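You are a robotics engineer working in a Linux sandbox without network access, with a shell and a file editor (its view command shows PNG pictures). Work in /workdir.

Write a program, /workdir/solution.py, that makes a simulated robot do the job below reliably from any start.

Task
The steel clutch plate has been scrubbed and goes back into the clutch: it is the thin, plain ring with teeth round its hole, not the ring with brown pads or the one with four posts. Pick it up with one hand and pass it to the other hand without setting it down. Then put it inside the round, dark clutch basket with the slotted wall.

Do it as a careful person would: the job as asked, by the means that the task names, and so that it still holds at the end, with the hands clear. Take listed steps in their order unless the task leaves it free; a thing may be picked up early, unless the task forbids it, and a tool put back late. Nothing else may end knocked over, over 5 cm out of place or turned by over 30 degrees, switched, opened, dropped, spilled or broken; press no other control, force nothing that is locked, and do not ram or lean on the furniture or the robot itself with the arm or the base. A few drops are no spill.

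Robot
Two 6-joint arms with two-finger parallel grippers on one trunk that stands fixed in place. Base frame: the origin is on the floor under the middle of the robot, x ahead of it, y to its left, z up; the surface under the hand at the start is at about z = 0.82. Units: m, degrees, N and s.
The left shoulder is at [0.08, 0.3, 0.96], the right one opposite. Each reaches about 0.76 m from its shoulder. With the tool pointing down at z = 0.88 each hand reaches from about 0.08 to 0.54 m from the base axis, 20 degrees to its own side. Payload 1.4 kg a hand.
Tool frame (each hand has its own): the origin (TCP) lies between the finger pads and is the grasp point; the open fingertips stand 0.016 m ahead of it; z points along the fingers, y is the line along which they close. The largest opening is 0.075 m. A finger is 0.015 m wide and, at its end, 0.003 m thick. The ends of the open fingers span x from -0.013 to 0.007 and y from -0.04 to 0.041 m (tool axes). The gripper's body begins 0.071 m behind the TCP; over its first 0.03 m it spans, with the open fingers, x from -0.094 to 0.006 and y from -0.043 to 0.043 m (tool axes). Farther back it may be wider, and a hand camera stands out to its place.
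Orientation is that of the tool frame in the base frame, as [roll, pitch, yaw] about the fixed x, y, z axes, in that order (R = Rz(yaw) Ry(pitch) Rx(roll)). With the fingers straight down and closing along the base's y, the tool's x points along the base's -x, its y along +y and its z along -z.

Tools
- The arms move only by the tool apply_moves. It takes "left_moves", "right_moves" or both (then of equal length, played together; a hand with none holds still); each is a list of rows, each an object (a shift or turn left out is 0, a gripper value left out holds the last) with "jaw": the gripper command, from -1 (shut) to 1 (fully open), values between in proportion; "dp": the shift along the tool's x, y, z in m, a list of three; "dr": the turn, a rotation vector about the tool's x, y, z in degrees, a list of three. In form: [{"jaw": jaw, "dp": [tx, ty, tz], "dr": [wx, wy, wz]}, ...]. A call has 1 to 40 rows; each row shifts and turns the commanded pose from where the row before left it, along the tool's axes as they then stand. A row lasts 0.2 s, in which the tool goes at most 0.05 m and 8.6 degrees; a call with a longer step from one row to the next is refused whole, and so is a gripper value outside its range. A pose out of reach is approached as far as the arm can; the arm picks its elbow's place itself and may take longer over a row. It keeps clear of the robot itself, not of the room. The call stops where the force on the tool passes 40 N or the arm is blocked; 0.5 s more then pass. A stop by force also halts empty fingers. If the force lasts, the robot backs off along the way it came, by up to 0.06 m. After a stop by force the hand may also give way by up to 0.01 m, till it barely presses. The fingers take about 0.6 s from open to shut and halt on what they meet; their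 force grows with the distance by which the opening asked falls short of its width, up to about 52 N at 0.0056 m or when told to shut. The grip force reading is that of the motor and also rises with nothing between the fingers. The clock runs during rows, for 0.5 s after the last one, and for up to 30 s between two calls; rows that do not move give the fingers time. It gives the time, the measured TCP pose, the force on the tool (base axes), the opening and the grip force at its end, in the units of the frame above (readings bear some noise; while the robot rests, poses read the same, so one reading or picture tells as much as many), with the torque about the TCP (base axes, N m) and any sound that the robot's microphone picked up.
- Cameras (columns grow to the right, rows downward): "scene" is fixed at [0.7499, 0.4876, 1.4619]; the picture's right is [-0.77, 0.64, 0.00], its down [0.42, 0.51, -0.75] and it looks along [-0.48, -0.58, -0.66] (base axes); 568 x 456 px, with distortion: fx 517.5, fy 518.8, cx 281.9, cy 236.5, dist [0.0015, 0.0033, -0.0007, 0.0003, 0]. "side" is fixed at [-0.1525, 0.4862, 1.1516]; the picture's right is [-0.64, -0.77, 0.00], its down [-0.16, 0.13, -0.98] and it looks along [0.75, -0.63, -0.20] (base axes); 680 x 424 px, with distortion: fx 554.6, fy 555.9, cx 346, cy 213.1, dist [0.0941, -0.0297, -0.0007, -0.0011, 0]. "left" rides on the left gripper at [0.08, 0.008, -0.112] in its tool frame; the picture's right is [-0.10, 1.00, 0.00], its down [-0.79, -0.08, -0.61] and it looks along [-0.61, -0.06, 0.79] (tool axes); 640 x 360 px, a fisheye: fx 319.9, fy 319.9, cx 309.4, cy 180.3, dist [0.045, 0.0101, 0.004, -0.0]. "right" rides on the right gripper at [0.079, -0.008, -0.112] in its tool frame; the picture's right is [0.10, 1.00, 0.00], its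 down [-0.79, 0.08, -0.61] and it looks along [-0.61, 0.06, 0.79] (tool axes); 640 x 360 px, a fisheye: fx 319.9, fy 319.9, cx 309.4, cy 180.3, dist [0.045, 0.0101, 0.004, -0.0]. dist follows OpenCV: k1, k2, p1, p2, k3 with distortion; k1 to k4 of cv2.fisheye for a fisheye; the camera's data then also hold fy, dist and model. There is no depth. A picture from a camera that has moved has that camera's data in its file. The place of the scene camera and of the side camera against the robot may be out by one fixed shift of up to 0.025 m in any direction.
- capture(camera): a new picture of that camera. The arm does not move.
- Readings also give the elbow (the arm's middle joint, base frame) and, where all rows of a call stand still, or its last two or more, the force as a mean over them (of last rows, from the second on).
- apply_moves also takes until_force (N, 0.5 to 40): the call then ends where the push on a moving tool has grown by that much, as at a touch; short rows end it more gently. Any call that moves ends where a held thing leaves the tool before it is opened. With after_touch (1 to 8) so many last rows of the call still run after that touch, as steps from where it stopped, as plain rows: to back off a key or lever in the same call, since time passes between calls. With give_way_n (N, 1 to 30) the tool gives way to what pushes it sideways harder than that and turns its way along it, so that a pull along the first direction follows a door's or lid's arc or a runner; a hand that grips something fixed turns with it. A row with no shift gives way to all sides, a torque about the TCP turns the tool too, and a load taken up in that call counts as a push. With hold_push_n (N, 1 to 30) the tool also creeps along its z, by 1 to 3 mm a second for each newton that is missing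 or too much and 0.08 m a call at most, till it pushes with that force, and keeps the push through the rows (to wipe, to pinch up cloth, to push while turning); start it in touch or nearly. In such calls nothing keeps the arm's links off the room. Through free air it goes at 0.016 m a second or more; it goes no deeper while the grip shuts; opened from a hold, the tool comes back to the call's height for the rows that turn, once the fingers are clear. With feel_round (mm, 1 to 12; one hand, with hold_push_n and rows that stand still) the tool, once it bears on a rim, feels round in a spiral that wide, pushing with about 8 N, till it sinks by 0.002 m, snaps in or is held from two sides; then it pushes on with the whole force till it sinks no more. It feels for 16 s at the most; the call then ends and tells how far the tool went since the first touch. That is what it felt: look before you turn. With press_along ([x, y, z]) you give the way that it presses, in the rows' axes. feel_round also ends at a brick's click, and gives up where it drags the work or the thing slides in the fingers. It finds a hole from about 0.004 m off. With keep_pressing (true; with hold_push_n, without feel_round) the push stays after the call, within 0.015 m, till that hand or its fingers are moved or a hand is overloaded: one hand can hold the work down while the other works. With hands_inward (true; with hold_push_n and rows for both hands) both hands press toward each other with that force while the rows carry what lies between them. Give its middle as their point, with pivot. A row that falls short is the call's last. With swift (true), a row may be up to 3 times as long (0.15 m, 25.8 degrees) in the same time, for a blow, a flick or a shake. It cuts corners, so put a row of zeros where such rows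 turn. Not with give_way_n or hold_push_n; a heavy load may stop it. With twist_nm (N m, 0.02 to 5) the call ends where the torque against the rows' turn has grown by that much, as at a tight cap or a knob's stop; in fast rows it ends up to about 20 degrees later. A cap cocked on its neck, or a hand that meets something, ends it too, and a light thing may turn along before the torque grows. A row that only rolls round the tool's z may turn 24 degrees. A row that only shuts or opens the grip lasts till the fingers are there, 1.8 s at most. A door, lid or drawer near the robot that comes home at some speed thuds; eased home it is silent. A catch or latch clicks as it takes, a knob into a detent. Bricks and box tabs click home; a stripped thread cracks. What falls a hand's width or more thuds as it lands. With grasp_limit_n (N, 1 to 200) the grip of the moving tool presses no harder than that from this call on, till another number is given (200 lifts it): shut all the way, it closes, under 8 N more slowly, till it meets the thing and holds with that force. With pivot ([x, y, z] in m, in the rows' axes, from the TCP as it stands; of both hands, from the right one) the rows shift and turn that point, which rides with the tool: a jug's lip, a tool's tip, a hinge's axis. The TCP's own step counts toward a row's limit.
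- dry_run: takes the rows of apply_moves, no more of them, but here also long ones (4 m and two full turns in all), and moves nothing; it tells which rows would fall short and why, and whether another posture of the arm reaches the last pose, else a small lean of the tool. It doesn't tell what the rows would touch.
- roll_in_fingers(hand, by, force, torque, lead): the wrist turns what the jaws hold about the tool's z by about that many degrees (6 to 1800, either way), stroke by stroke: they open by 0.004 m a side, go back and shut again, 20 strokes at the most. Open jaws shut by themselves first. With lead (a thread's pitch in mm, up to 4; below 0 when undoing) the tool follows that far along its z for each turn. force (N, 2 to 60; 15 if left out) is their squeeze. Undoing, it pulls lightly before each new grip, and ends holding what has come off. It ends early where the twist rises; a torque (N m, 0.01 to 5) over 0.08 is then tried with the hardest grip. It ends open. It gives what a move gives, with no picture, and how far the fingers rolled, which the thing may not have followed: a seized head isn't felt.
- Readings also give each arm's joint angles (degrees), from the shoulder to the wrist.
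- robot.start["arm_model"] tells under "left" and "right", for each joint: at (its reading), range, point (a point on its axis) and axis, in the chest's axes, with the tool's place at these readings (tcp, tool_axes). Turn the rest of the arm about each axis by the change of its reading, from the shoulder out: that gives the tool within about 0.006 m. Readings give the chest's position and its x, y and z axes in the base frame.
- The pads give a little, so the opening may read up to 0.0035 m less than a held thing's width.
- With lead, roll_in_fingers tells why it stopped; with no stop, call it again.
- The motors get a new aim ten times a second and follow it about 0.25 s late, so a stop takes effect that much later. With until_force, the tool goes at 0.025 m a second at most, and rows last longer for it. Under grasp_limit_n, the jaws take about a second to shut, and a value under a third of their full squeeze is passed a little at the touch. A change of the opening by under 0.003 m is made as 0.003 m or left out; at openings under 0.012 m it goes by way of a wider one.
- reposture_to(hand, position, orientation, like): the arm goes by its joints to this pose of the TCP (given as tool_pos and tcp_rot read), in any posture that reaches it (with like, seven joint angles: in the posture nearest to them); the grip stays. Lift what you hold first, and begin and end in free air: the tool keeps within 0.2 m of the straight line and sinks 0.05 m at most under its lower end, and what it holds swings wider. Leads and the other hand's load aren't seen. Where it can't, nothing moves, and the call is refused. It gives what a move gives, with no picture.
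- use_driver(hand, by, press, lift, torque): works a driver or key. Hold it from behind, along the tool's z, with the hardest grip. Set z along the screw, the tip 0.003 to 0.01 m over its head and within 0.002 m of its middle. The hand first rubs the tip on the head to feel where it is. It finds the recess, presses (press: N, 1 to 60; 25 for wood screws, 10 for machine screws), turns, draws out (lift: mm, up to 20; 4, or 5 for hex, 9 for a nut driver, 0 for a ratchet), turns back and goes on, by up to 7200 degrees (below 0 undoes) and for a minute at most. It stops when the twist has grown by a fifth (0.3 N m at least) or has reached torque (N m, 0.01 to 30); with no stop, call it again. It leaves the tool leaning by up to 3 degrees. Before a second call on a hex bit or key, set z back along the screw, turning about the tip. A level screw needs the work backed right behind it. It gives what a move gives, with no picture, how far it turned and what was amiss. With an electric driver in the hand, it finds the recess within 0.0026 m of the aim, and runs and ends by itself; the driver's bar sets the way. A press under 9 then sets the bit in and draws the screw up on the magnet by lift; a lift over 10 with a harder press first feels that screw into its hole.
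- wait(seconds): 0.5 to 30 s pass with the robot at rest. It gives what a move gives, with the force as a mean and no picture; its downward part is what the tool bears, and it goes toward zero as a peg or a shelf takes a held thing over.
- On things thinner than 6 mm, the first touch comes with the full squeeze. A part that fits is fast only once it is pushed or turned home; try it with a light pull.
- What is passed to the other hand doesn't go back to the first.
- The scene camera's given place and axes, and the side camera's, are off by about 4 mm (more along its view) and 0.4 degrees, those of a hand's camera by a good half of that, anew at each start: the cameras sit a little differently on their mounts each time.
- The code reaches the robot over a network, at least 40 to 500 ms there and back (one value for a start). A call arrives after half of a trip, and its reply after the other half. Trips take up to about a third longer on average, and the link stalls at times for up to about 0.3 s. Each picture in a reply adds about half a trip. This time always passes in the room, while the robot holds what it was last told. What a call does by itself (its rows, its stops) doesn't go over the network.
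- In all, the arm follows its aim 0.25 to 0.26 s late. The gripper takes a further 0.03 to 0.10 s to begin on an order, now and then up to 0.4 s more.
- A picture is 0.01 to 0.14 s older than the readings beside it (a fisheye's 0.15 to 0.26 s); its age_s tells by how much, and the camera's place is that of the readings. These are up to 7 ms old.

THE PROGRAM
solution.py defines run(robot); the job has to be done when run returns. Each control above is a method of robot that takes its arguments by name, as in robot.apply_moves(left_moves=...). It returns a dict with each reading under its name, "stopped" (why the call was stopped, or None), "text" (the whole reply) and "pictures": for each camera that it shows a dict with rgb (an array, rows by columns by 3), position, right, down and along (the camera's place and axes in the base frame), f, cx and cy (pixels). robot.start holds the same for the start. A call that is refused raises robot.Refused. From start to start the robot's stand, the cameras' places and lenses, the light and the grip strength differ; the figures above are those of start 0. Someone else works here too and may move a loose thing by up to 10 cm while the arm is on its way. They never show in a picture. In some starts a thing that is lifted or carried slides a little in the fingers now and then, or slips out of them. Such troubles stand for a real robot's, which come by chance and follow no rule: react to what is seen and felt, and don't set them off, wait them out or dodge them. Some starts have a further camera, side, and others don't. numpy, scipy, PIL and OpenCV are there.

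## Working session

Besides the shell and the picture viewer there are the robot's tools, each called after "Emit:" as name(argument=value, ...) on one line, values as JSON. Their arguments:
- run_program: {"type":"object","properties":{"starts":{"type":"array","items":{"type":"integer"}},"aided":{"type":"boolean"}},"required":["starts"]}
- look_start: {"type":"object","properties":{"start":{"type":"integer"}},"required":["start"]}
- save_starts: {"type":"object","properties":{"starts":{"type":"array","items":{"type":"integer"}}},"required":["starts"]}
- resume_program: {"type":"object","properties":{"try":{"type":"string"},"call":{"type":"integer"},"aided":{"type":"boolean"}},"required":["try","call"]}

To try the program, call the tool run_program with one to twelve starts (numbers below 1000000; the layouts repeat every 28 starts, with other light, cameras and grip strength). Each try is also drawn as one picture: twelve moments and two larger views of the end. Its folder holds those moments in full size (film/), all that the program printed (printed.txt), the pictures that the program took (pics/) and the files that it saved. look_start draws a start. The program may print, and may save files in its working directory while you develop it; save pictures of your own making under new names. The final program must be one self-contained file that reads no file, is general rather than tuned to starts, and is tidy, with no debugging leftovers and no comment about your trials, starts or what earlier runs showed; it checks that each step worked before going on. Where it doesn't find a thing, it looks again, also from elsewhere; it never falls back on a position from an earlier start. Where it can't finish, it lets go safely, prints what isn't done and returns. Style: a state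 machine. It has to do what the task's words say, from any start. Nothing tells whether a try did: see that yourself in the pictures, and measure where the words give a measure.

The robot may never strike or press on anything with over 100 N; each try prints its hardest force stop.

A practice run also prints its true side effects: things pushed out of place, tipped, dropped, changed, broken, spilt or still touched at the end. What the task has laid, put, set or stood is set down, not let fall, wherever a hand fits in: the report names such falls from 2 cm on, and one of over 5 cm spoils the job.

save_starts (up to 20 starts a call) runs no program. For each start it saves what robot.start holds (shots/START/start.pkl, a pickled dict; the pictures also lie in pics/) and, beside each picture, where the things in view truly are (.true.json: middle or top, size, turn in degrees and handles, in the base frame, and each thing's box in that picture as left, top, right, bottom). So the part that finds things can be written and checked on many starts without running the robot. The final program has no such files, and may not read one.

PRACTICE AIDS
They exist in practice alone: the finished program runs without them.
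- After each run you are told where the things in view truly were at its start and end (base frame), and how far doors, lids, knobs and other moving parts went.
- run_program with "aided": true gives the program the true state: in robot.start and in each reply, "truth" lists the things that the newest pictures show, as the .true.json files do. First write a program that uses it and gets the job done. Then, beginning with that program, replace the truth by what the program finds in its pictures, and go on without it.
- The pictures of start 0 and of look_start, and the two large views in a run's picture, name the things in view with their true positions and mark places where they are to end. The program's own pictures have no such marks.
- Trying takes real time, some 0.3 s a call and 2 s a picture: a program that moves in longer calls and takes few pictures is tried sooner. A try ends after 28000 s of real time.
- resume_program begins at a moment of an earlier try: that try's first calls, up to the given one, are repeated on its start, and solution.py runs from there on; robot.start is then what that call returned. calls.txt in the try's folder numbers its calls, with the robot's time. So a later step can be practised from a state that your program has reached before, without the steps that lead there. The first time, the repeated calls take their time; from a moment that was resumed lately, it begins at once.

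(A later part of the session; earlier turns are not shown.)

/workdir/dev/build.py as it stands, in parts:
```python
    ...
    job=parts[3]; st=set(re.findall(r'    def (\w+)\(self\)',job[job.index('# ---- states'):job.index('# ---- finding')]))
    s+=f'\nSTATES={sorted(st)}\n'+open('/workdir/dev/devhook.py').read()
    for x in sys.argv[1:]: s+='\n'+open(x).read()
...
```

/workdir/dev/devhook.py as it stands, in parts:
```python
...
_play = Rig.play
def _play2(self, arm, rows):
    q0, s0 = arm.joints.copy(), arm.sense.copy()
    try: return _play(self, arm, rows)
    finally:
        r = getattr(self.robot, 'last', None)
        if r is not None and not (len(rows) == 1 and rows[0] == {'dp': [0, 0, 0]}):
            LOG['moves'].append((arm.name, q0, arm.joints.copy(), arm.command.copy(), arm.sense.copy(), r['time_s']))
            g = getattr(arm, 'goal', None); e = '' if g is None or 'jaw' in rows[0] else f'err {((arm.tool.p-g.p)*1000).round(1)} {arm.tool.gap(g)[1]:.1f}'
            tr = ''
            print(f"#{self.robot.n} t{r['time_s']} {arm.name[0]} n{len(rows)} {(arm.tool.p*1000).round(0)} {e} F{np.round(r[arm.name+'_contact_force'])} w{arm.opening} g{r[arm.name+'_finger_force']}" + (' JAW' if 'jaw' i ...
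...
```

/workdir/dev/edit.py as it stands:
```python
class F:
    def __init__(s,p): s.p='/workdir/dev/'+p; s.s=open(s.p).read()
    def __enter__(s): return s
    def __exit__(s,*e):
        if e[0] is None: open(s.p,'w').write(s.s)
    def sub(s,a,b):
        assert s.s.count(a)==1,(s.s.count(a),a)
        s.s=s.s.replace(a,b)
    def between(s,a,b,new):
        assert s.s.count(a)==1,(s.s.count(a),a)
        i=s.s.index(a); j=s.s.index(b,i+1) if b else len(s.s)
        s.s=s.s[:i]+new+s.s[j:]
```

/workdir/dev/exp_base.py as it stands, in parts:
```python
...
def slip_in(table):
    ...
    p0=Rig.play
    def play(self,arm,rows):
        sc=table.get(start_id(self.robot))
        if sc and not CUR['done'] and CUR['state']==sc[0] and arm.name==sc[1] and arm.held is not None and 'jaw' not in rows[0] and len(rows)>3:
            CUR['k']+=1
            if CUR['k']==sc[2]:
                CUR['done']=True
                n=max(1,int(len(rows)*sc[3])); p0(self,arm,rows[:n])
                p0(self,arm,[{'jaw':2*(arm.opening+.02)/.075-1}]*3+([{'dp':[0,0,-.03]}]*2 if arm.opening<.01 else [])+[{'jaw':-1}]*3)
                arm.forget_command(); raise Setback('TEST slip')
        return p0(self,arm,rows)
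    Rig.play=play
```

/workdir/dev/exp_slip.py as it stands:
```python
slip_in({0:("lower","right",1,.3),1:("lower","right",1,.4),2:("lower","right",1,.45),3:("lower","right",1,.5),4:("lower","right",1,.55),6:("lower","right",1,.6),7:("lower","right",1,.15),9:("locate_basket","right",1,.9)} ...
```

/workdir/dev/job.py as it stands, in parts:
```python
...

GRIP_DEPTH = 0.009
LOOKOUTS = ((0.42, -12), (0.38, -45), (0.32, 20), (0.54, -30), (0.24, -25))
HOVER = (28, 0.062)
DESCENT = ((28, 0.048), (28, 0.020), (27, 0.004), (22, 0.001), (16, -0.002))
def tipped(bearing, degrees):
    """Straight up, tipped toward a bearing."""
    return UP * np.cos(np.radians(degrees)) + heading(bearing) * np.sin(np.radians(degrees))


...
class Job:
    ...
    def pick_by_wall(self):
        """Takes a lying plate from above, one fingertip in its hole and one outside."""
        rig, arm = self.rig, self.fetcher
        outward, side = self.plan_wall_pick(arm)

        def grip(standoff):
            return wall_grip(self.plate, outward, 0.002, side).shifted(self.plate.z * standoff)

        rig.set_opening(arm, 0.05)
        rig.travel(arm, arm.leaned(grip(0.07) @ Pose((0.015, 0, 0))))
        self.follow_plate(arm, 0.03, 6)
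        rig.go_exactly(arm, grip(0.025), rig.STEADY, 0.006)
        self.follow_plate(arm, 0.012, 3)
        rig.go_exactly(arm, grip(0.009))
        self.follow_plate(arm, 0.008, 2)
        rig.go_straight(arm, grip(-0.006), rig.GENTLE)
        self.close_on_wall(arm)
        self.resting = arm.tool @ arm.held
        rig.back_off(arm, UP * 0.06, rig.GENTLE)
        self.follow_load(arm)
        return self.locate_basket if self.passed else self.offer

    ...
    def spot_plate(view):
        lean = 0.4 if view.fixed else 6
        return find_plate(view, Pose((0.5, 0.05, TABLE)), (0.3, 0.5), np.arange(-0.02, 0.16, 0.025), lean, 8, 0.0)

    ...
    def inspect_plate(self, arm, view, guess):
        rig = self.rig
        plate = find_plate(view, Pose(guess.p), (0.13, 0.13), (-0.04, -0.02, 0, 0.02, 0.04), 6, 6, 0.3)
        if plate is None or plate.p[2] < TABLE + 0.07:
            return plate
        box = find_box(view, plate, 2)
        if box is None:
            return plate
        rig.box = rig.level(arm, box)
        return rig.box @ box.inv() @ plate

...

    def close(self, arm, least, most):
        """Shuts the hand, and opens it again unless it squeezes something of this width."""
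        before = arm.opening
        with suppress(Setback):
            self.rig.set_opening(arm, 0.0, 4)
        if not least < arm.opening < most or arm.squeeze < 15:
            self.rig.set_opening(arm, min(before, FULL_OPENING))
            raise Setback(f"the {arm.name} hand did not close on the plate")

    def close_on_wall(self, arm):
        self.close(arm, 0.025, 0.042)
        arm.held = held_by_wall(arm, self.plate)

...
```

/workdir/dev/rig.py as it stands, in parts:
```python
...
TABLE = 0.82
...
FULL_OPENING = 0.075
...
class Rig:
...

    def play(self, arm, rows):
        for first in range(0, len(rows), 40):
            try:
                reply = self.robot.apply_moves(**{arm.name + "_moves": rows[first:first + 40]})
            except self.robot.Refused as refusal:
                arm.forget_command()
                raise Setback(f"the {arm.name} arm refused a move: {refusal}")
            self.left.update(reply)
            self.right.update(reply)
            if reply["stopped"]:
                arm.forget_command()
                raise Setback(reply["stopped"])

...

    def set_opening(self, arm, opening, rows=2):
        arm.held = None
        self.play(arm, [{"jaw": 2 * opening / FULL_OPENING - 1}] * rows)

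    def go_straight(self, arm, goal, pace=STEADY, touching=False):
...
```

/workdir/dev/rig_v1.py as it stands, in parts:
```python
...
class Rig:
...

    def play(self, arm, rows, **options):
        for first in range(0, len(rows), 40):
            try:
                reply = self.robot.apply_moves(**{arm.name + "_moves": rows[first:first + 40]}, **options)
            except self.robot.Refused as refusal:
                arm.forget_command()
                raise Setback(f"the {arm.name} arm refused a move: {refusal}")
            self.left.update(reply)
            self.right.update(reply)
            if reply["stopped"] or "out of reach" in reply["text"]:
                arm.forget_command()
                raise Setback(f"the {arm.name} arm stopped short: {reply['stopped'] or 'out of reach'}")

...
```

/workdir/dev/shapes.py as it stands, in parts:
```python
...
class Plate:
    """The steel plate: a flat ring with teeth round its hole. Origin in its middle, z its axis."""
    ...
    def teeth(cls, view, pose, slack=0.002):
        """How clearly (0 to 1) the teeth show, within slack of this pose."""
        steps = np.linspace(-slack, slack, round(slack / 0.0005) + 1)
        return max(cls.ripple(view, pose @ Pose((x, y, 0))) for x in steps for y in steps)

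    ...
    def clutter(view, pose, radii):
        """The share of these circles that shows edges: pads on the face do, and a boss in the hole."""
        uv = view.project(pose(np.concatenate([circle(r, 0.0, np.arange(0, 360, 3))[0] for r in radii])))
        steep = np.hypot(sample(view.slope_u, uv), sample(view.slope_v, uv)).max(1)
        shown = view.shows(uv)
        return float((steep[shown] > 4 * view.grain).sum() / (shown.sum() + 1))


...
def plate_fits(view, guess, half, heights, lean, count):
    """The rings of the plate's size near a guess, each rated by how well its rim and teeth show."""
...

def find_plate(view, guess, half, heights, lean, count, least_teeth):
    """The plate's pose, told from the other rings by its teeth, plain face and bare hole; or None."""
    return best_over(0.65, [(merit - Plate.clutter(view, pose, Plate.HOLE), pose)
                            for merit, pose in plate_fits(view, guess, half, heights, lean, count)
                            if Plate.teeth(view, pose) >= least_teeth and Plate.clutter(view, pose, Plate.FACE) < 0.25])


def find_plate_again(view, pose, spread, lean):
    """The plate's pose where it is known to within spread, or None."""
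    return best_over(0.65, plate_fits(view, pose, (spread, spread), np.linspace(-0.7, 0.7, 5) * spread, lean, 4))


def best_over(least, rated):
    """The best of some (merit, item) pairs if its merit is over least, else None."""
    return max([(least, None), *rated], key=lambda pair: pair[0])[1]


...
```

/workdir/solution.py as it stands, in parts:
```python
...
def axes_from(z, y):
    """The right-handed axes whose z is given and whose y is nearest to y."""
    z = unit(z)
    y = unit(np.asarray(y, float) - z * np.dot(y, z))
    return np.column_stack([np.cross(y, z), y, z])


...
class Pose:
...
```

View /tmp/a.png

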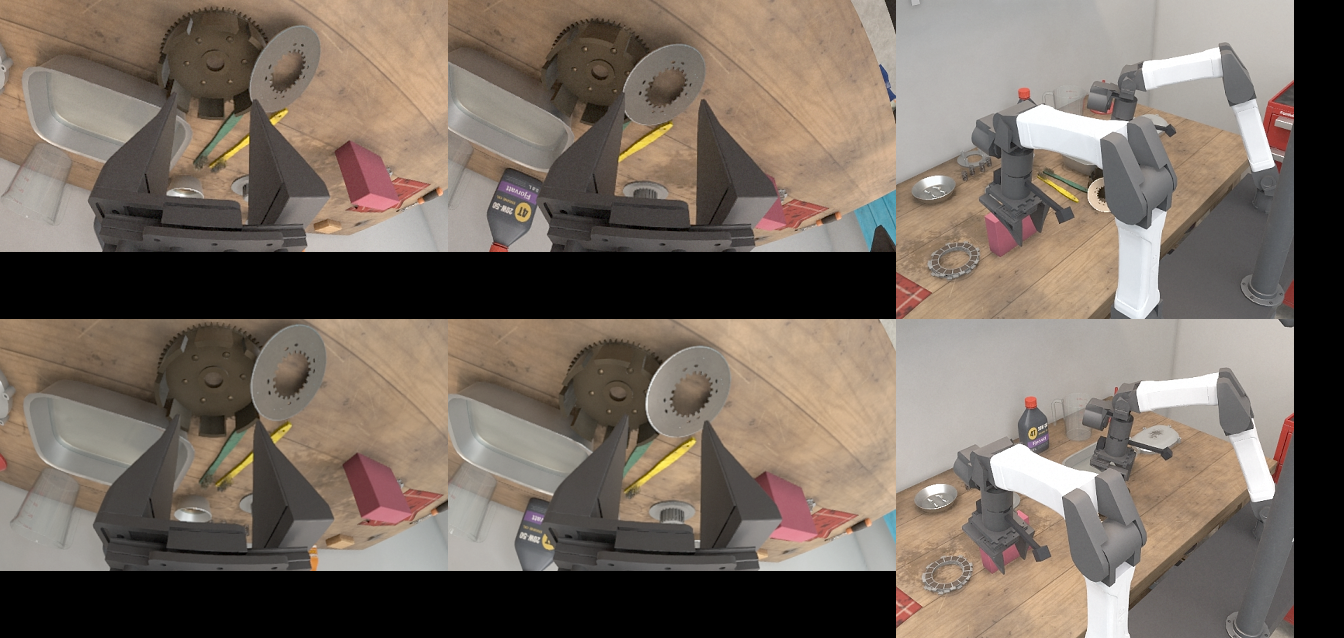

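```bash
cd /workdir/dev; python3 - <<'EOF'
from edit import F
with F('shapes.py') as f:
    f.between('def find_plate(view','def find_plate_again','''def find_plate(view, guesses, half, heights, lean, count, least_teeth):
    """The plate's pose, told from the other rings by its teeth, plain face and bare hole; or None."""
    fits = (fit for guess in guesses for fit in plate_fits(view, guess, half, heights, lean, count))
    return best_over(0.65, [(merit - Plate.clutter(view, pose, Plate.HOLE), pose) for merit, pose in fits
                            if Plate.teeth(view, pose) >= least_teeth
                            and Plate.clutter(view, pose, Plate.FACE) < 0.25])


''')
with F('rig.py') as f:
    f.sub('def play(self, arm, rows):','def play(self, arm, rows, **options):')
    f.sub('''rows[first:first + 40]})''','''rows[first:first + 40]}, **options)''')
    f.sub('''    def set_opening(self, arm, opening, rows=2):
        arm.held = None
        self.play(arm, [{"jaw": 2 * opening / FULL_OPENING - 1}] * rows)
''','''    def set_opening(self, arm, opening, rows=2, **options):
        arm.held = None
        self.play(arm, [{"jaw": 2 * opening / FULL_OPENING - 1}] * rows, **options)
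''')
with F('job.py') as f:
    f.sub('''        return find_plate(view, Pose((0.5, 0.05, TABLE)), (0.3, 0.5),''','''        return find_plate(view, [Pose((0.5, 0.05, TABLE))], (0.3, 0.5),''')
    f.sub('''        plate = find_plate(view, Pose(guess.p), (0.13, 0.13), (-0.04, -0.02, 0, 0.02, 0.04), 6, 6, 0.3)
''','''        search = ((0.13, 0.13), (-0.04, -0.02, 0, 0.02, 0.04), 6, 6, 0.3)
        leaning = [Pose(guess.p, axes_from(tipped(bearing, 28), (0, 1, 0))) for bearing in range(0, 360, 60)]
        plate = find_plate(view, [Pose(guess.p)], *search) or find_plate(view, leaning, *search)
''')
    f.sub('''    def close(self, arm, least, most):''','''    def close(self, arm, least, most, force=FULL_SQUEEZE):''')
    f.sub('''            self.rig.set_opening(arm, 0.0, 4)
        if not least < arm.opening < most or arm.squeeze < 15:''','''            self.rig.set_opening(arm, 0.0, 4, grasp_limit_n=force)
        if not least < arm.opening < most or arm.squeeze < 12:''')
    f.sub('''    def close_on_wall(self, arm):
        self.close(arm, 0.025, 0.042)''','''    def close_on_wall(self, arm, force=FULL_SQUEEZE):
        self.close(arm, 0.025, 0.042, force)''')
    f.sub('''        self.close_on_wall(arm)
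        self.resting = arm.tool @ arm.held''','''        self.close_on_wall(arm, TIP_SQUEEZE)
        self.resting = arm.tool @ arm.held''')
    f.sub('''GRIP_DEPTH = 0.009
''','''GRIP_DEPTH = 0.009
FULL_SQUEEZE, TIP_SQUEEZE = 200, 20
''')
with F('devhook.py') as f:
    f.sub('def _play2(self, arm, rows):','def _play2(self, arm, rows, **o):')
    f.sub('return _play(self, arm, rows)','return _play(self, arm, rows, **o)')
with F('exp_base.py') as f:
    f.sub('def play(self,arm,rows):','def play(self,arm,rows,**o):')
    f.sub('        return p0(self,arm,rows)','        return p0(self,arm,rows,**o)')
EOF
sed -i 's/slip_in({.*/slip_in({3:("lower","right",1,.5),6:("lower","right",1,.6),**{s:("locate_basket","right",1,.3) for s in (0,1,4,7,9,10,12,13)}})/' exp_slip.py; python3 build.py exp_base.py exp_slip.py; python3 -c "import ast;ast.parse(open('/workdir/solution.py').read())"
```

```text
(no output)
```

Emit:
run_program(starts=[0,1,3,4,6,7,9,10,12,13])

```text
start 0: the program ran to its end; ended at 412 s after 274 calls; force stops 0; side effects: none; picture: runs/021_start0/film.png
truly, at the start (base frame, m): steel clutch plate middle [0.52, 0.2, 0.931], turned 0.0 degrees; clutch basket top [0.48, -0.15, 0.825], turned 0.0 degrees; brake cable box middle [0.52, 0.2, 0.875], turned 90.0 degrees; clutch basket middle [0.48, -0.15, 0.84], turned 0.0 degrees; friction disc middle [0.578, 0.341, 0.828], turned 26.0 degrees; friction disc middle [0.578, 0.343, 0.825], turned 13.0 degrees; friction disc middle [0.578, 0.345, 0.822], turned 0.0 degrees; wash tray middle [0.618, -0.255, 0.847], turned 90.0 degrees; green nylon brush middle [0.598, -0.082, 0.83], turned 0.0 degrees; sprocket cover middle [0.611, -0.543, 0.834], turned 88.0 degrees; yellow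 wire brush middle [0.593, -0.039, 0.83], turned -8.0 degrees; red rag middle [0.628, 0.57, 0.823], its own corners [[0.532, 0.436, 0.821], [0.75, 0.47, 0.821], [0.721, 0.704, 0.821], [0.498, 0.673, 0.821]], 99% lying open; clutch hub middle [0.718, 0.07, 0.837], turned 0.0 degrees
truly, at the end (base frame, m): steel clutch plate middle [0.481, -0.283, 0.821], turned -77.0 degrees; clutch basket top [0.479, -0.15, 0.825], turned 0.0 degrees; wash tray middle [0.626, -0.256, 0.847], turned 88.0 degrees; clutch basket middle [0.479, -0.15, 0.84], turned 0.0 degrees; brake cable box middle [0.52, 0.2, 0.875], turned 90.0 degrees; sprocket cover middle [0.611, -0.543, 0.834], turned 88.0 degrees; green nylon brush middle [0.598, -0.082, 0.83], turned 0.0 degrees; friction disc middle [0.578, 0.341, 0.828], turned 26.0 degrees; friction disc middle [0.578, 0.343, 0.825], turned 13.0 degrees; friction disc middle [0.578, 0.345, 0.822], turned 0.0 degrees; yellow wire brush middle [0.593, -0.039, 0.83], turned -8.0 degrees; measuring jug middle [0.858, -0.37, 0.892], turned 30.0 degrees; oil dish middle [0.778, -0.07, 0.838], turned 0.0 degrees; purple-label oil bottle middle [0.878, -0.19, 0.919], turned -90.0 degrees; red rag middle [0.628, 0.57, 0.823], its own corners [[0.532, 0.436, 0.821], [0.75, 0.47, 0.821], [0.721, 0.704, 0.821], [0.498, 0.673, 0.821]], 99% lying open; red cap middle [0.878, -0.19, 1.01], turned -90.0 degrees
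survey locate_plate pinch offer take hand_over locate_basket [TEXT ['heard: thud']] [Setback: TEST slip.] regroup locate_plate pick_by_wall [STOP stopped in row 4 (right hand): the held thing left the tool; the commanded pose is now the measured one []] [Setback: stopped in row 4 (right hand): the held thing left the tool; the commanded pose is now the measured one.] regroup locate_plate pick_by_wall locate_basket [STOP stopped in row 5 (right hand): the held thing left the tool; the commanded pose is now the measured one []] [Setback: stopped in row 5 (right hand): the held thing left the tool; the commanded pose is now the measured one.] regroup locate_plate pick_by_wall locate_basket [STOP stopped in row 13 (right hand): the held thing left the tool; the commanded pose is now the measured one []] [Setback: stopped in row 13 (right hand): the held thing left the tool; the commanded pose is now the measured one.] regroup locate_plate pick_by_wall locate_basket [STOP stopped in row 25 (right hand): the held thing left the tool; the commanded pose is now the measured one []] [Setback: stopped in row 25 (right hand): the held thing left the tool; the commanded pose is now the measured one.] regroup locate_plate pick_by_wall [Setback: the right hand did not close on the plate.] regroup locate_plate pick_by_wall [Setback: the right hand did not close on the plate.] regroup locate_plate pick_by_wall [Setback: the right hand did not close on the plate.] regroup locate_plate pick_by_wall [Setback: something is in the right hand's way.] regroup locate_plate pick_by_wall [Setback: something is in the right hand's way.] regroup locate_plate pick_by_wall [Setback: something is in the right hand's way.] regroup locate_plate pick_by_wall [STOP stopped in row 8 (right hand): the held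 thing left the tool; the commanded pose is now the measured one []] [Setback: stopped in row 8 (right hand): the held thing left the tool; the commanded pose is now the measured one.] give_up [Not done: the plate has not been put in the basket.]

start 1: the program ran to its end; ended at 399 s after 205 calls; force stops 0; side effects: none; picture: runs/021_start1/film.png
truly, at the start (base frame, m): steel clutch plate middle [0.57, 0.2, 0.931], turned 0.0 degrees; clutch basket top [0.53, -0.15, 0.825], turned 0.0 degrees; brake cable box middle [0.57, 0.2, 0.875], turned 90.0 degrees; clutch basket middle [0.53, -0.15, 0.84], turned 0.0 degrees; friction disc middle [0.628, 0.341, 0.828], turned 26.0 degrees; friction disc middle [0.628, 0.343, 0.825], turned 13.0 degrees; friction disc middle [0.628, 0.345, 0.822], turned 0.0 degrees; wash tray middle [0.668, -0.255, 0.847], turned 90.0 degrees; green nylon brush middle [0.648, -0.082, 0.83], turned 0.0 degrees; sprocket cover middle [0.661, -0.543, 0.834], turned 88.0 degrees; yellow wire brush middle [0.643, -0.039, 0.83], turned -8.0 degrees; red rag middle [0.678, 0.57, 0.823], its own corners [[0.582, 0.436, 0.821], [0.8, 0.47, 0.821], [0.771, 0.704, 0.821], [0.548, 0.673, 0.821]], 99% lying open; clutch hub middle [0.768, 0.07, 0.837], turned 0.0 degrees
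truly, at the end (base frame, m): steel clutch plate middle [0.53, -0.148, 0.826], turned 120.0 degrees; clutch basket top [0.531, -0.15, 0.825], turned 0.0 degrees; clutch basket middle [0.531, -0.15, 0.84], turned 0.0 degrees; green nylon brush middle [0.648, -0.082, 0.83], turned 0.0 degrees; wash tray middle [0.668, -0.255, 0.847], turned 90.0 degrees; yellow wire brush middle [0.643, -0.039, 0.83], turned -8.0 degrees; brake cable box middle [0.57, 0.2, 0.875], turned 90.0 degrees; friction disc middle [0.628, 0.341, 0.828], turned 26.0 degrees; friction disc middle [0.628, 0.343, 0.825], turned 13.0 degrees; friction disc middle [0.628, 0.345, 0.822], turned 0.0 degrees; oil dish middle [0.828, -0.07, 0.838], turned 0.0 degrees; clutch hub middle [0.768, 0.07, 0.837], turned 0.0 degrees; sprocket cover middle [0.661, -0.543, 0.834], turned 88.0 degrees; red cap middle [0.928, -0.19, 1.01], turned -90.0 degrees; purple-label oil bottle middle [0.928, -0.19, 0.919], turned -90.0 degrees
survey locate_plate pinch offer take hand_over locate_basket [Setback: TEST slip.] regroup locate_plate pick_by_wall [STOP stopped in row 13 (right hand): the held thing left the tool; the commanded pose is now the measured one []] [Setback: stopped in row 13 (right hand): the held thing left the tool; the commanded pose is now the measured one.] regroup locate_plate pick_by_wall [STOP stopped in row 5 (right hand): the held thing left the tool; the commanded pose is now the measured one []] [Setback: stopped in row 5 (right hand): the held thing left the tool; the commanded pose is now the measured one.] regroup locate_plate pick_by_wall [STOP stopped in row 5 (right hand): the held thing left the tool; the commanded pose is now the measured one []] [Setback: stopped in row 5 (right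 hand): the held thing left the tool; the commanded pose is now the measured one.] regroup locate_plate pick_by_wall [STOP stopped in row 3 (right hand): the held thing left the tool; the commanded pose is now the measured one []] [Setback: the right hand did not close on the plate.] regroup locate_plate pick_by_wall [Setback: the right arm cannot reach its next pose.] regroup locate_plate pick_by_wall locate_basket lower release verify finish [Done: the plate was passed from hand to hand and lies flat in the basket.]

start 3: the program ran to its end; ended at 161 s after 104 calls; force stops 0; side effects: none; picture: runs/021_start3/film.png
truly, at the start (base frame, m): steel clutch plate middle [0.52, 0.2, 0.931], turned 0.0 degrees; clutch basket top [0.48, -0.15, 0.825], turned 0.0 degrees; brake cable box middle [0.52, 0.2, 0.875], turned 90.0 degrees; clutch basket middle [0.48, -0.15, 0.84], turned 0.0 degrees; friction disc middle [0.578, 0.341, 0.828], turned 26.0 degrees; friction disc middle [0.578, 0.343, 0.825], turned 13.0 degrees; friction disc middle [0.578, 0.345, 0.822], turned 0.0 degrees; wash tray middle [0.618, -0.255, 0.847], turned 90.0 degrees; right workbench drawer middle [0.521, -0.277, 0.678], slid to 0.0 (shut 0.0, open 0.545); left workbench drawer middle [0.521, 0.418, 0.678], slid to 0.0 (shut 0.0, open 0.545); green nylon brush middle [0.598, -0.082, 0.83], turned 0.0 degrees; sprocket cover middle [0.611, -0.543, 0.834], turned 88.0 degrees; yellow wire brush middle [0.593, -0.039, 0.83], turned -8.0 degrees; red rag middle [0.628, 0.57, 0.823], its own corners [[0.532, 0.436, 0.821], [0.75, 0.47, 0.821], [0.721, 0.704, 0.821], [0.498, 0.673, 0.821]], 99% lying open; clutch hub middle [0.718, 0.07, 0.837], turned 0.0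 degrees; oil dish middle [0.778, -0.07, 0.838], turned 0.0 degrees
truly, at the end (base frame, m): steel clutch plate middle [0.479, -0.15, 0.826], turned 123.0 degrees; clutch basket top [0.48, -0.15, 0.825], turned 0.0 degrees; clutch basket middle [0.48, -0.15, 0.84], turned 0.0 degrees; green nylon brush middle [0.598, -0.082, 0.83], turned 0.0 degrees; wash tray middle [0.618, -0.255, 0.847], turned 90.0 degrees; yellow wire brush middle [0.593, -0.039, 0.83], turned -8.0 degrees; brake cable box middle [0.52, 0.2, 0.875], turned 90.0 degrees; friction disc middle [0.578, 0.341, 0.828], turned 26.0 degrees; friction disc middle [0.578, 0.343, 0.825], turned 13.0 degrees; friction disc middle [0.578, 0.345, 0.822], turned 0.0 degrees; right workbench drawer middle [0.521, -0.277, 0.678], slid to 0.0 (shut 0.0, open 0.545); oil dish middle [0.778, -0.07, 0.838], turned 0.0 degrees; clutch hub middle [0.718, 0.07, 0.837], turned 0.0 degrees; left workbench drawer middle [0.521, 0.418, 0.678], slid to 0.0 (shut 0.0, open 0.545); sprocket cover middle [0.611, -0.543, 0.834], turned 88.0 degrees; red rag middle [0.628, 0.57, 0.823], its own corners [[0.532, 0.436, 0.821], [0.75, 0.47, 0.821], [0.721, 0.704, 0.821], [0.498, 0.673, 0.821]], 99% lying open
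truly, parts that move: right workbench drawer slides from 0 (shut) to 545 (open) mm: 0 at the start, 0 to 0 on the way, 0 at the end; left workbench drawer slides from 0 (shut) to 545 (open) mm: 0 at the start, 0 to 0 on the way, 0 at the end
survey locate_plate pinch offer take hand_over locate_basket lower [Setback: TEST slip.] regroup locate_plate pick_by_wall locate_basket lower release verify finish [Done: the plate was passed from hand to hand and lies flat in the basket.]

start 4: the program ran to its end; ended at 227 s after 117 calls; force stops 0; side effects: none; picture: runs/021_start4/film.png
truly, at the start (base frame, m): steel clutch plate middle [0.57, 0.2, 0.931], turned 0.0 degrees; clutch basket top [0.53, -0.15, 0.825], turned 0.0 degrees; brake cable box middle [0.57, 0.2, 0.875], turned 90.0 degrees; clutch basket middle [0.53, -0.15, 0.84], turned 0.0 degrees; friction disc middle [0.628, 0.341, 0.828], turned 26.0 degrees; friction disc middle [0.628, 0.343, 0.825], turned 13.0 degrees; friction disc middle [0.628, 0.345, 0.822], turned 0.0 degrees; wash tray middle [0.668, -0.255, 0.847], turned 90.0 degrees; green nylon brush middle [0.648, -0.082, 0.83], turned 0.0 degrees; sprocket cover middle [0.661, -0.543, 0.834], turned 88.0 degrees; yellow wire brush middle [0.643, -0.039, 0.83], turned -8.0 degrees; red rag middle [0.678, 0.57, 0.823], its own corners [[0.582, 0.436, 0.821], [0.8, 0.47, 0.821], [0.771, 0.704, 0.821], [0.548, 0.673, 0.821]], 99% lying open; clutch hub middle [0.768, 0.07, 0.837], turned 0.0 degrees
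truly, at the end (base frame, m): steel clutch plate middle [0.531, -0.15, 0.826], turned 140.0 degrees; clutch basket top [0.532, -0.15, 0.825], turned 0.0 degrees; clutch basket middle [0.532, -0.15, 0.84], turned 0.0 degrees; green nylon brush middle [0.648, -0.082, 0.83], turned 0.0 degrees; wash tray middle [0.668, -0.255, 0.847], turned 90.0 degrees; yellow wire brush middle [0.643, -0.039, 0.83], turned -8.0 degrees; brake cable box middle [0.57, 0.2, 0.875], turned 90.0 degrees; friction disc middle [0.628, 0.341, 0.828], turned 26.0 degrees; friction disc middle [0.628, 0.343, 0.825], turned 13.0 degrees; friction disc middle [0.628, 0.345, 0.822], turned 0.0 degrees; oil dish middle [0.828, -0.07, 0.838], turned 0.0 degrees; clutch hub middle [0.768, 0.07, 0.837], turned 0.0 degrees; sprocket cover middle [0.661, -0.543, 0.834], turned 88.0 degrees; purple-label oil bottle middle [0.928, -0.19, 0.919], turned -90.0 degrees; red cap middle [0.928, -0.19, 1.01], turned -90.0 degrees
survey locate_plate pinch offer take hand_over locate_basket [Setback: TEST slip.] regroup locate_plate pick_by_wall locate_basket [STOP stopped in row 37 (right hand): the held thing left the tool; the commanded pose is now the measured one []] [Setback: stopped in row 37 (right hand): the held thing left the tool; the commanded pose is now the measured one.] regroup locate_plate pick_by_wall locate_basket lower release verify finish [Done: the plate was passed from hand to hand and lies flat in the basket.]

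start 6: the program ran to its end; ended at 235 s after 156 calls; force stops 0; side effects: none; picture: runs/021_start6/film.png
truly, at the start (base frame, m): steel clutch plate middle [0.52, 0.2, 0.931], turned 0.0 degrees; clutch basket top [0.48, -0.15, 0.825], turned 0.0 degrees; brake cable box middle [0.52, 0.2, 0.875], turned 90.0 degrees; clutch basket middle [0.48, -0.15, 0.84], turned 0.0 degrees; friction disc middle [0.578, 0.341, 0.828], turned 26.0 degrees; friction disc middle [0.578, 0.343, 0.825], turned 13.0 degrees; friction disc middle [0.578, 0.345, 0.822], turned 0.0 degrees; wash tray middle [0.618, -0.255, 0.847], turned 90.0 degrees; right workbench drawer middle [0.521, -0.277, 0.678], slid to 0.0 (shut 0.0, open 0.545); green nylon brush middle [0.598, -0.082, 0.83], turned 0.0 degrees; sprocket cover middle [0.611, -0.543, 0.834], turned 88.0 degrees; yellow wire brush middle [0.593, -0.039, 0.83], turned -8.0 degrees; red rag middle [0.628, 0.57, 0.823], its own corners [[0.532, 0.436, 0.821], [0.75, 0.47, 0.821], [0.721, 0.704, 0.821], [0.498, 0.673, 0.821]], 99% lying open; clutch hub middle [0.718, 0.07, 0.837], turned 0.0 degrees; oil dish middle [0.778, -0.07, 0.838], turned 0.0 degrees; clutch bolt middle [0.839, 0.225, 0.828], turned -12.0 degrees
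truly, at the end (base frame, m): steel clutch plate middle [0.443, -0.104, 0.858], turned 36.0 degrees; clutch basket top [0.48, -0.15, 0.825], turned 0.0 degrees; brake cable box middle [0.52, 0.2, 0.875], turned 90.0 degrees; friction disc middle [0.578, 0.341, 0.828], turned 26.0 degrees; friction disc middle [0.578, 0.343, 0.825], turned 13.0 degrees; friction disc middle [0.578, 0.345, 0.822], turned 0.0 degrees; clutch basket middle [0.48, -0.15, 0.84], turned 0.0 degrees; red rag middle [0.628, 0.57, 0.823], its own corners [[0.532, 0.436, 0.821], [0.75, 0.47, 0.821], [0.721, 0.704, 0.821], [0.498, 0.673, 0.821]], 99% lying open
truly, parts that move: right workbench drawer slides from 0 (shut) to 545 (open) mm: 0 at the start, 0 to 0 on the way, 0 at the end
survey locate_plate pinch offer take hand_over locate_basket lower [Setback: TEST slip.] regroup locate_plate [Setback: the plate is nowhere to be seen.] regroup locate_plate [Setback: the plate is nowhere to be seen.] regroup locate_plate [Setback: the plate is nowhere to be seen.] regroup locate_plate [Setback: the plate is nowhere to be seen.] give_up [Not done: the plate has not been put in the basket.]

start 7: the program ran to its end; ended at 173 s after 92 calls; force stops 0; side effects: none; picture: runs/021_start7/film.png
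truly, at the start (base frame, m): steel clutch plate middle [0.57, 0.2, 0.931], turned 0.0 degrees; clutch basket top [0.53, -0.15, 0.825], turned 0.0 degrees; brake cable box middle [0.57, 0.2, 0.875], turned 90.0 degrees; clutch basket middle [0.53, -0.15, 0.84], turned 0.0 degrees; friction disc middle [0.628, 0.341, 0.828], turned 26.0 degrees; friction disc middle [0.628, 0.343, 0.825], turned 13.0 degrees; friction disc middle [0.628, 0.345, 0.822], turned 0.0 degrees; right workbench drawer middle [0.571, -0.277, 0.678], slid to 0.0 (shut 0.0, open 0.545); wash tray middle [0.668, -0.255, 0.847], turned 90.0 degrees; left workbench drawer middle [0.571, 0.418, 0.678], slid to 0.0 (shut 0.0, open 0.545); green nylon brush middle [0.648, -0.082, 0.83], turned 0.0 degrees; sprocket cover middle [0.661, -0.543, 0.834], turned 88.0 degrees; yellow wire brush middle [0.643, -0.039, 0.83], turned -8.0 degrees; red rag middle [0.678, 0.57, 0.823], its own corners [[0.582, 0.436, 0.821], [0.8, 0.47, 0.821], [0.771, 0.704, 0.821], [0.548, 0.673, 0.821]], 99% lying open; clutch hub middle [0.768, 0.07, 0.837], turned 0.0 degrees
truly, at the end (base frame, m): steel clutch plate middle [0.53, -0.148, 0.826], turned 125.0 degrees; clutch basket top [0.53, -0.15, 0.825], turned 0.0 degrees; clutch basket middle [0.53, -0.15, 0.84], turned 0.0 degrees; green nylon brush middle [0.648, -0.082, 0.83], turned 0.0 degrees; wash tray middle [0.668, -0.255, 0.847], turned 90.0 degrees; yellow wire brush middle [0.643, -0.039, 0.83], turned -8.0 degrees; brake cable box middle [0.571, 0.199, 0.875], turned 90.0 degrees; right workbench drawer middle [0.571, -0.277, 0.678], slid to 0.0 (shut 0.0, open 0.545); friction disc middle [0.628, 0.341, 0.828], turned 26.0 degrees; friction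 disc middle [0.628, 0.343, 0.825], turned 13.0 degrees; friction disc middle [0.628, 0.345, 0.822], turned 0.0 degrees; oil dish middle [0.828, -0.07, 0.838], turned 0.0 degrees; clutch hub middle [0.768, 0.07, 0.837], turned 0.0 degrees; left workbench drawer middle [0.571, 0.418, 0.678], slid to 0.0 (shut 0.0, open 0.545); sprocket cover middle [0.661, -0.543, 0.834], turned 88.0 degrees; red cap middle [0.928, -0.19, 1.01], turned -90.0 degrees
truly, parts that move: right workbench drawer slides from 0 (shut) to 545 (open) mm: 0 at the start, 0 to 0 on the way, 0 at the end; left workbench drawer slides from 0 (shut) to 545 (open) mm: 0 at the start, 0 to 0 on the way, 0 at the end
survey locate_plate pinch offer take hand_over locate_basket [Setback: TEST slip.] regroup locate_plate pick_by_wall locate_basket lower release verify finish [Done: the plate was passed from hand to hand and lies flat in the basket.]

start 9: the program ran to its end; ended at 210 s after 112 calls; force stops 0; side effects: none; picture: runs/021_start9/film.png
truly, at the start (base frame, m): steel clutch plate middle [0.52, 0.2, 0.931], turned 0.0 degrees; clutch basket top [0.48, -0.15, 0.825], turned 0.0 degrees; brake cable box middle [0.52, 0.2, 0.875], turned 90.0 degrees; clutch basket middle [0.48, -0.15, 0.84], turned 0.0 degrees; friction disc middle [0.578, 0.341, 0.828], turned 26.0 degrees; friction disc middle [0.578, 0.343, 0.825], turned 13.0 degrees; friction disc middle [0.578, 0.345, 0.822], turned 0.0 degrees; wash tray middle [0.618, -0.255, 0.847], turned 90.0 degrees; green nylon brush middle [0.598, -0.082, 0.83], turned 0.0 degrees; sprocket cover middle [0.611, -0.543, 0.834], turned 88.0 degrees; yellow wire brush middle [0.593, -0.039, 0.83], turned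 -8.0 degrees; red rag middle [0.628, 0.57, 0.823], its own corners [[0.532, 0.436, 0.821], [0.75, 0.47, 0.821], [0.721, 0.704, 0.821], [0.498, 0.673, 0.821]], 99% lying open; clutch hub middle [0.718, 0.07, 0.837], turned 0.0 degrees; oil dish middle [0.778, -0.07, 0.838], turned 0.0 degrees; clutch bolt middle [0.839, 0.225, 0.828], turned -12.0 degrees
truly, at the end (base frame, m): steel clutch plate middle [0.48, -0.149, 0.826], turned -66.0 degrees; clutch basket top [0.48, -0.15, 0.825], turned 0.0 degrees; clutch basket middle [0.48, -0.15, 0.84], turned 0.0 degrees; wash tray middle [0.618, -0.255, 0.847], turned 90.0 degrees; green nylon brush middle [0.598, -0.082, 0.83], turned 0.0 degrees; yellow wire brush middle [0.593, -0.039, 0.83], turned -8.0 degrees; brake cable box middle [0.52, 0.2, 0.875], turned 90.0 degrees; friction disc middle [0.578, 0.341, 0.828], turned 26.0 degrees; friction disc middle [0.578, 0.343, 0.825], turned 13.0 degrees; friction disc middle [0.578, 0.345, 0.822], turned 0.0 degrees; oil dish middle [0.778, -0.07, 0.838], turned 0.0 degrees; clutch hub middle [0.718, 0.07, 0.837], turned 0.0 degrees; sprocket cover middle [0.611, -0.543, 0.834], turned 88.0 degrees; red rag middle [0.628, 0.57, 0.823], its own corners [[0.532, 0.436, 0.821], [0.75, 0.47, 0.821], [0.721, 0.704, 0.821], [0.498, 0.673, 0.821]], 99% lying open; purple-label oil bottle middle [0.878, -0.19, 0.919], turned -90.0 degrees; red cap middle [0.878, -0.19, 1.01], turned -90.0 degrees
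survey locate_plate pinch offer take hand_over locate_basket [Setback: TEST slip.] regroup locate_plate pick_by_wall locate_basket [STOP stopped in row 29 (right hand): the held thing left the tool; the commanded pose is now the measured one []] [Setback: stopped in row 29 (right hand): the held thing left the tool; the commanded pose is now the measured one.] regroup locate_plate pick_by_wall [Setback: the right hand did not close on the plate.] regroup finish [Done: the plate was passed from hand to hand and lies flat in the basket.]

start 10: the program ran to its end; ended at 233 s after 143 calls; force stops 0; side effects: none; picture: runs/021_start10/film.png
truly, at the start (base frame, m): steel clutch plate middle [0.57, 0.2, 0.931], turned 0.0 degrees; clutch basket top [0.53, -0.15, 0.825], turned 0.0 degrees; brake cable box middle [0.57, 0.2, 0.875], turned 90.0 degrees; clutch basket middle [0.53, -0.15, 0.84], turned 0.0 degrees; friction disc middle [0.628, 0.341, 0.828], turned 26.0 degrees; friction disc middle [0.628, 0.343, 0.825], turned 13.0 degrees; friction disc middle [0.628, 0.345, 0.822], turned 0.0 degrees; wash tray middle [0.668, -0.255, 0.847], turned 90.0 degrees; green nylon brush middle [0.648, -0.082, 0.83], turned 0.0 degrees; sprocket cover middle [0.661, -0.543, 0.834], turned 88.0 degrees; yellow wire brush middle [0.643, -0.039, 0.83], turned -8.0 degrees; red rag middle [0.678, 0.57, 0.823], its own corners [[0.582, 0.436, 0.821], [0.8, 0.47, 0.821], [0.771, 0.704, 0.821], [0.548, 0.673, 0.821]], 99% lying open; clutch hub middle [0.768, 0.07, 0.837], turned 0.0 degrees
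truly, at the end (base frame, m): steel clutch plate middle [0.529, -0.151, 0.826], turned 145.0 degrees; clutch basket top [0.53, -0.15, 0.825], turned 0.0 degrees; clutch basket middle [0.53, -0.15, 0.84], turned 0.0 degrees; wash tray middle [0.668, -0.255, 0.847], turned 90.0 degrees; green nylon brush middle [0.648, -0.082, 0.83], turned 0.0 degrees; yellow wire brush middle [0.643, -0.039, 0.83], turned -8.0 degrees; brake cable box middle [0.57, 0.2, 0.875], turned 90.0 degrees; friction disc middle [0.628, 0.341, 0.828], turned 26.0 degrees; friction disc middle [0.628, 0.343, 0.825], turned 13.0 degrees; friction disc middle [0.628, 0.345, 0.822], turned 0.0 degrees; oil dish middle [0.828, -0.07, 0.838], turned 0.0 degrees; clutch hub middle [0.768, 0.07, 0.837], turned 0.0 degrees; sprocket cover middle [0.661, -0.543, 0.834], turned 88.0 degrees; red cap middle [0.928, -0.19, 1.01], turned -90.0 degrees; purple-label oil bottle middle [0.928, -0.19, 0.919], turned -90.0 degrees
survey locate_plate pinch offer take hand_over locate_basket [Setback: TEST slip.] regroup locate_plate pick_by_wall [STOP stopped in row 6 (right hand): the held thing left the tool; the commanded pose is now the measured one []] [Setback: stopped in row 6 (right hand): the held thing left the tool; the commanded pose is now the measured one.] regroup locate_plate pick_by_wall locate_basket [STOP stopped in row 34 (right hand): the held thing left the tool; the commanded pose is now the measured one []] [Setback: stopped in row 34 (right hand): the held thing left the tool; the commanded pose is now the measured one.] regroup locate_plate pick_by_wall locate_basket lower release verify finish [Done: the plate was passed from hand to hand and lies flat in the basket.]

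start 12: the program ran to its end; ended at 209 s after 119 calls; force stops 0; side effects: none; picture: runs/021_start12/film.png
truly, at the start (base frame, m): steel clutch plate middle [0.52, 0.2, 0.931], turned 0.0 degrees; clutch basket top [0.48, -0.15, 0.825], turned 0.0 degrees; brake cable box middle [0.52, 0.2, 0.875], turned 90.0 degrees; clutch basket middle [0.48, -0.15, 0.84], turned 0.0 degrees; friction disc middle [0.578, 0.341, 0.828], turned 26.0 degrees; friction disc middle [0.578, 0.343, 0.825], turned 13.0 degrees; friction disc middle [0.578, 0.345, 0.822], turned 0.0 degrees; wash tray middle [0.618, -0.255, 0.847], turned 90.0 degrees; left workbench drawer middle [0.521, 0.418, 0.678], slid to 0.0 (shut 0.0, open 0.545); green nylon brush middle [0.598, -0.082, 0.83], turned 0.0 degrees; sprocket cover middle [0.611, -0.543, 0.834], turned 88.0 degrees; yellow wire brush middle [0.593, -0.039, 0.83], turned -8.0 degrees; red rag middle [0.628, 0.57, 0.823], its own corners [[0.532, 0.436, 0.821], [0.75, 0.47, 0.821], [0.721, 0.704, 0.821], [0.498, 0.673, 0.821]], 99% lying open; clutch hub middle [0.718, 0.07, 0.837], turned 0.0 degrees; oil dish middle [0.778, -0.07, 0.838], turned 0.0 degrees
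truly, at the end (base frame, m): steel clutch plate middle [0.48, -0.15, 0.826], turned 144.0 degrees; clutch basket top [0.482, -0.15, 0.825], turned 0.0 degrees; clutch basket middle [0.482, -0.15, 0.84], turned 0.0 degrees; green nylon brush middle [0.598, -0.082, 0.83], turned 0.0 degrees; wash tray middle [0.618, -0.255, 0.847], turned 90.0 degrees; yellow wire brush middle [0.593, -0.039, 0.83], turned -8.0 degrees; brake cable box middle [0.52, 0.2, 0.875], turned 90.0 degrees; friction disc middle [0.578, 0.341, 0.828], turned 26.0 degrees; friction disc middle [0.578, 0.343, 0.825], turned 13.0 degrees; friction disc middle [0.578, 0.345, 0.822], turned 0.0 degrees; oil dish middle [0.778, -0.07, 0.838], turned 0.0 degrees; clutch hub middle [0.718, 0.07, 0.837], turned 0.0 degrees; left workbench drawer middle [0.521, 0.418, 0.678], slid to 0.0 (shut 0.0, open 0.545); sprocket cover middle [0.611, -0.543, 0.834], turned 88.0 degrees; purple-label oil bottle middle [0.878, -0.19, 0.919], turned -90.0 degrees; red cap middle [0.878, -0.19, 1.01], turned -90.0 degrees
truly, parts that move: left workbench drawer slides from 0 (shut) to 545 (open) mm: 0 at the start, 0 to 0 on the way, 0 at the end
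survey locate_plate pinch offer take hand_over locate_basket [Setback: TEST slip.] regroup locate_plate pick_by_wall [STOP stopped in row 4 (right hand): the held thing left the tool; the commanded pose is now the measured one []] [Setback: stopped in row 4 (right hand): the held thing left the tool; the commanded pose is now the measured one.] regroup locate_plate pick_by_wall locate_basket lower release verify finish [Done: the plate was passed from hand to hand and lies flat in the basket.]

start 13: the program ran to its end; ended at 151 s after 100 calls; force stops 0; side effects: none; picture: runs/021_start13/film.png
truly, at the start (base frame, m): steel clutch plate middle [0.57, 0.2, 0.931], turned 0.0 degrees; clutch basket top [0.53, -0.15, 0.825], turned 0.0 degrees; brake cable box middle [0.57, 0.2, 0.875], turned 90.0 degrees; clutch basket middle [0.53, -0.15, 0.84], turned 0.0 degrees; friction disc middle [0.628, 0.341, 0.828], turned 26.0 degrees; friction disc middle [0.628, 0.343, 0.825], turned 13.0 degrees; friction disc middle [0.628, 0.345, 0.822], turned 0.0 degrees; wash tray middle [0.668, -0.255, 0.847], turned 90.0 degrees; green nylon brush middle [0.648, -0.082, 0.83], turned 0.0 degrees; sprocket cover middle [0.661, -0.543, 0.834], turned 88.0 degrees; yellow wire brush middle [0.643, -0.039, 0.83], turned -8.0 degrees; red rag middle [0.678, 0.57, 0.823], its own corners [[0.582, 0.436, 0.821], [0.8, 0.47, 0.821], [0.771, 0.704, 0.821], [0.548, 0.673, 0.821]], 99% lying open; clutch hub middle [0.768, 0.07, 0.837], turned 0.0 degrees
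truly, at the end (base frame, m): steel clutch plate middle [0.529, -0.15, 0.826], turned 86.0 degrees; clutch basket top [0.53, -0.15, 0.825], turned 0.0 degrees; clutch basket middle [0.53, -0.15, 0.84], turned 0.0 degrees; green nylon brush middle [0.648, -0.082, 0.83], turned 0.0 degrees; wash tray middle [0.668, -0.255, 0.847], turned 90.0 degrees; yellow wire brush middle [0.643, -0.039, 0.83], turned -8.0 degrees; brake cable box middle [0.57, 0.2, 0.875], turned 90.0 degrees; friction disc middle [0.628, 0.341, 0.828], turned 26.0 degrees; friction disc middle [0.628, 0.343, 0.825], turned 13.0 degrees; friction disc middle [0.628, 0.345, 0.822], turned 0.0 degrees; oil dish middle [0.828, -0.07, 0.838], turned 0.0 degrees; clutch hub middle [0.768, 0.07, 0.837], turned 0.0 degrees; sprocket cover middle [0.661, -0.543, 0.834], turned 88.0 degrees; purple-label oil bottle middle [0.928, -0.19, 0.919], turned -90.0 degrees; red cap middle [0.928, -0.19, 1.01], turned -90.0 degrees
survey locate_plate pinch offer take hand_over locate_basket [Setback: TEST slip.] regroup locate_plate pick_by_wall locate_basket lower release verify finish [Done: the plate was passed from hand to hand and lies flat in the basket.]
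```

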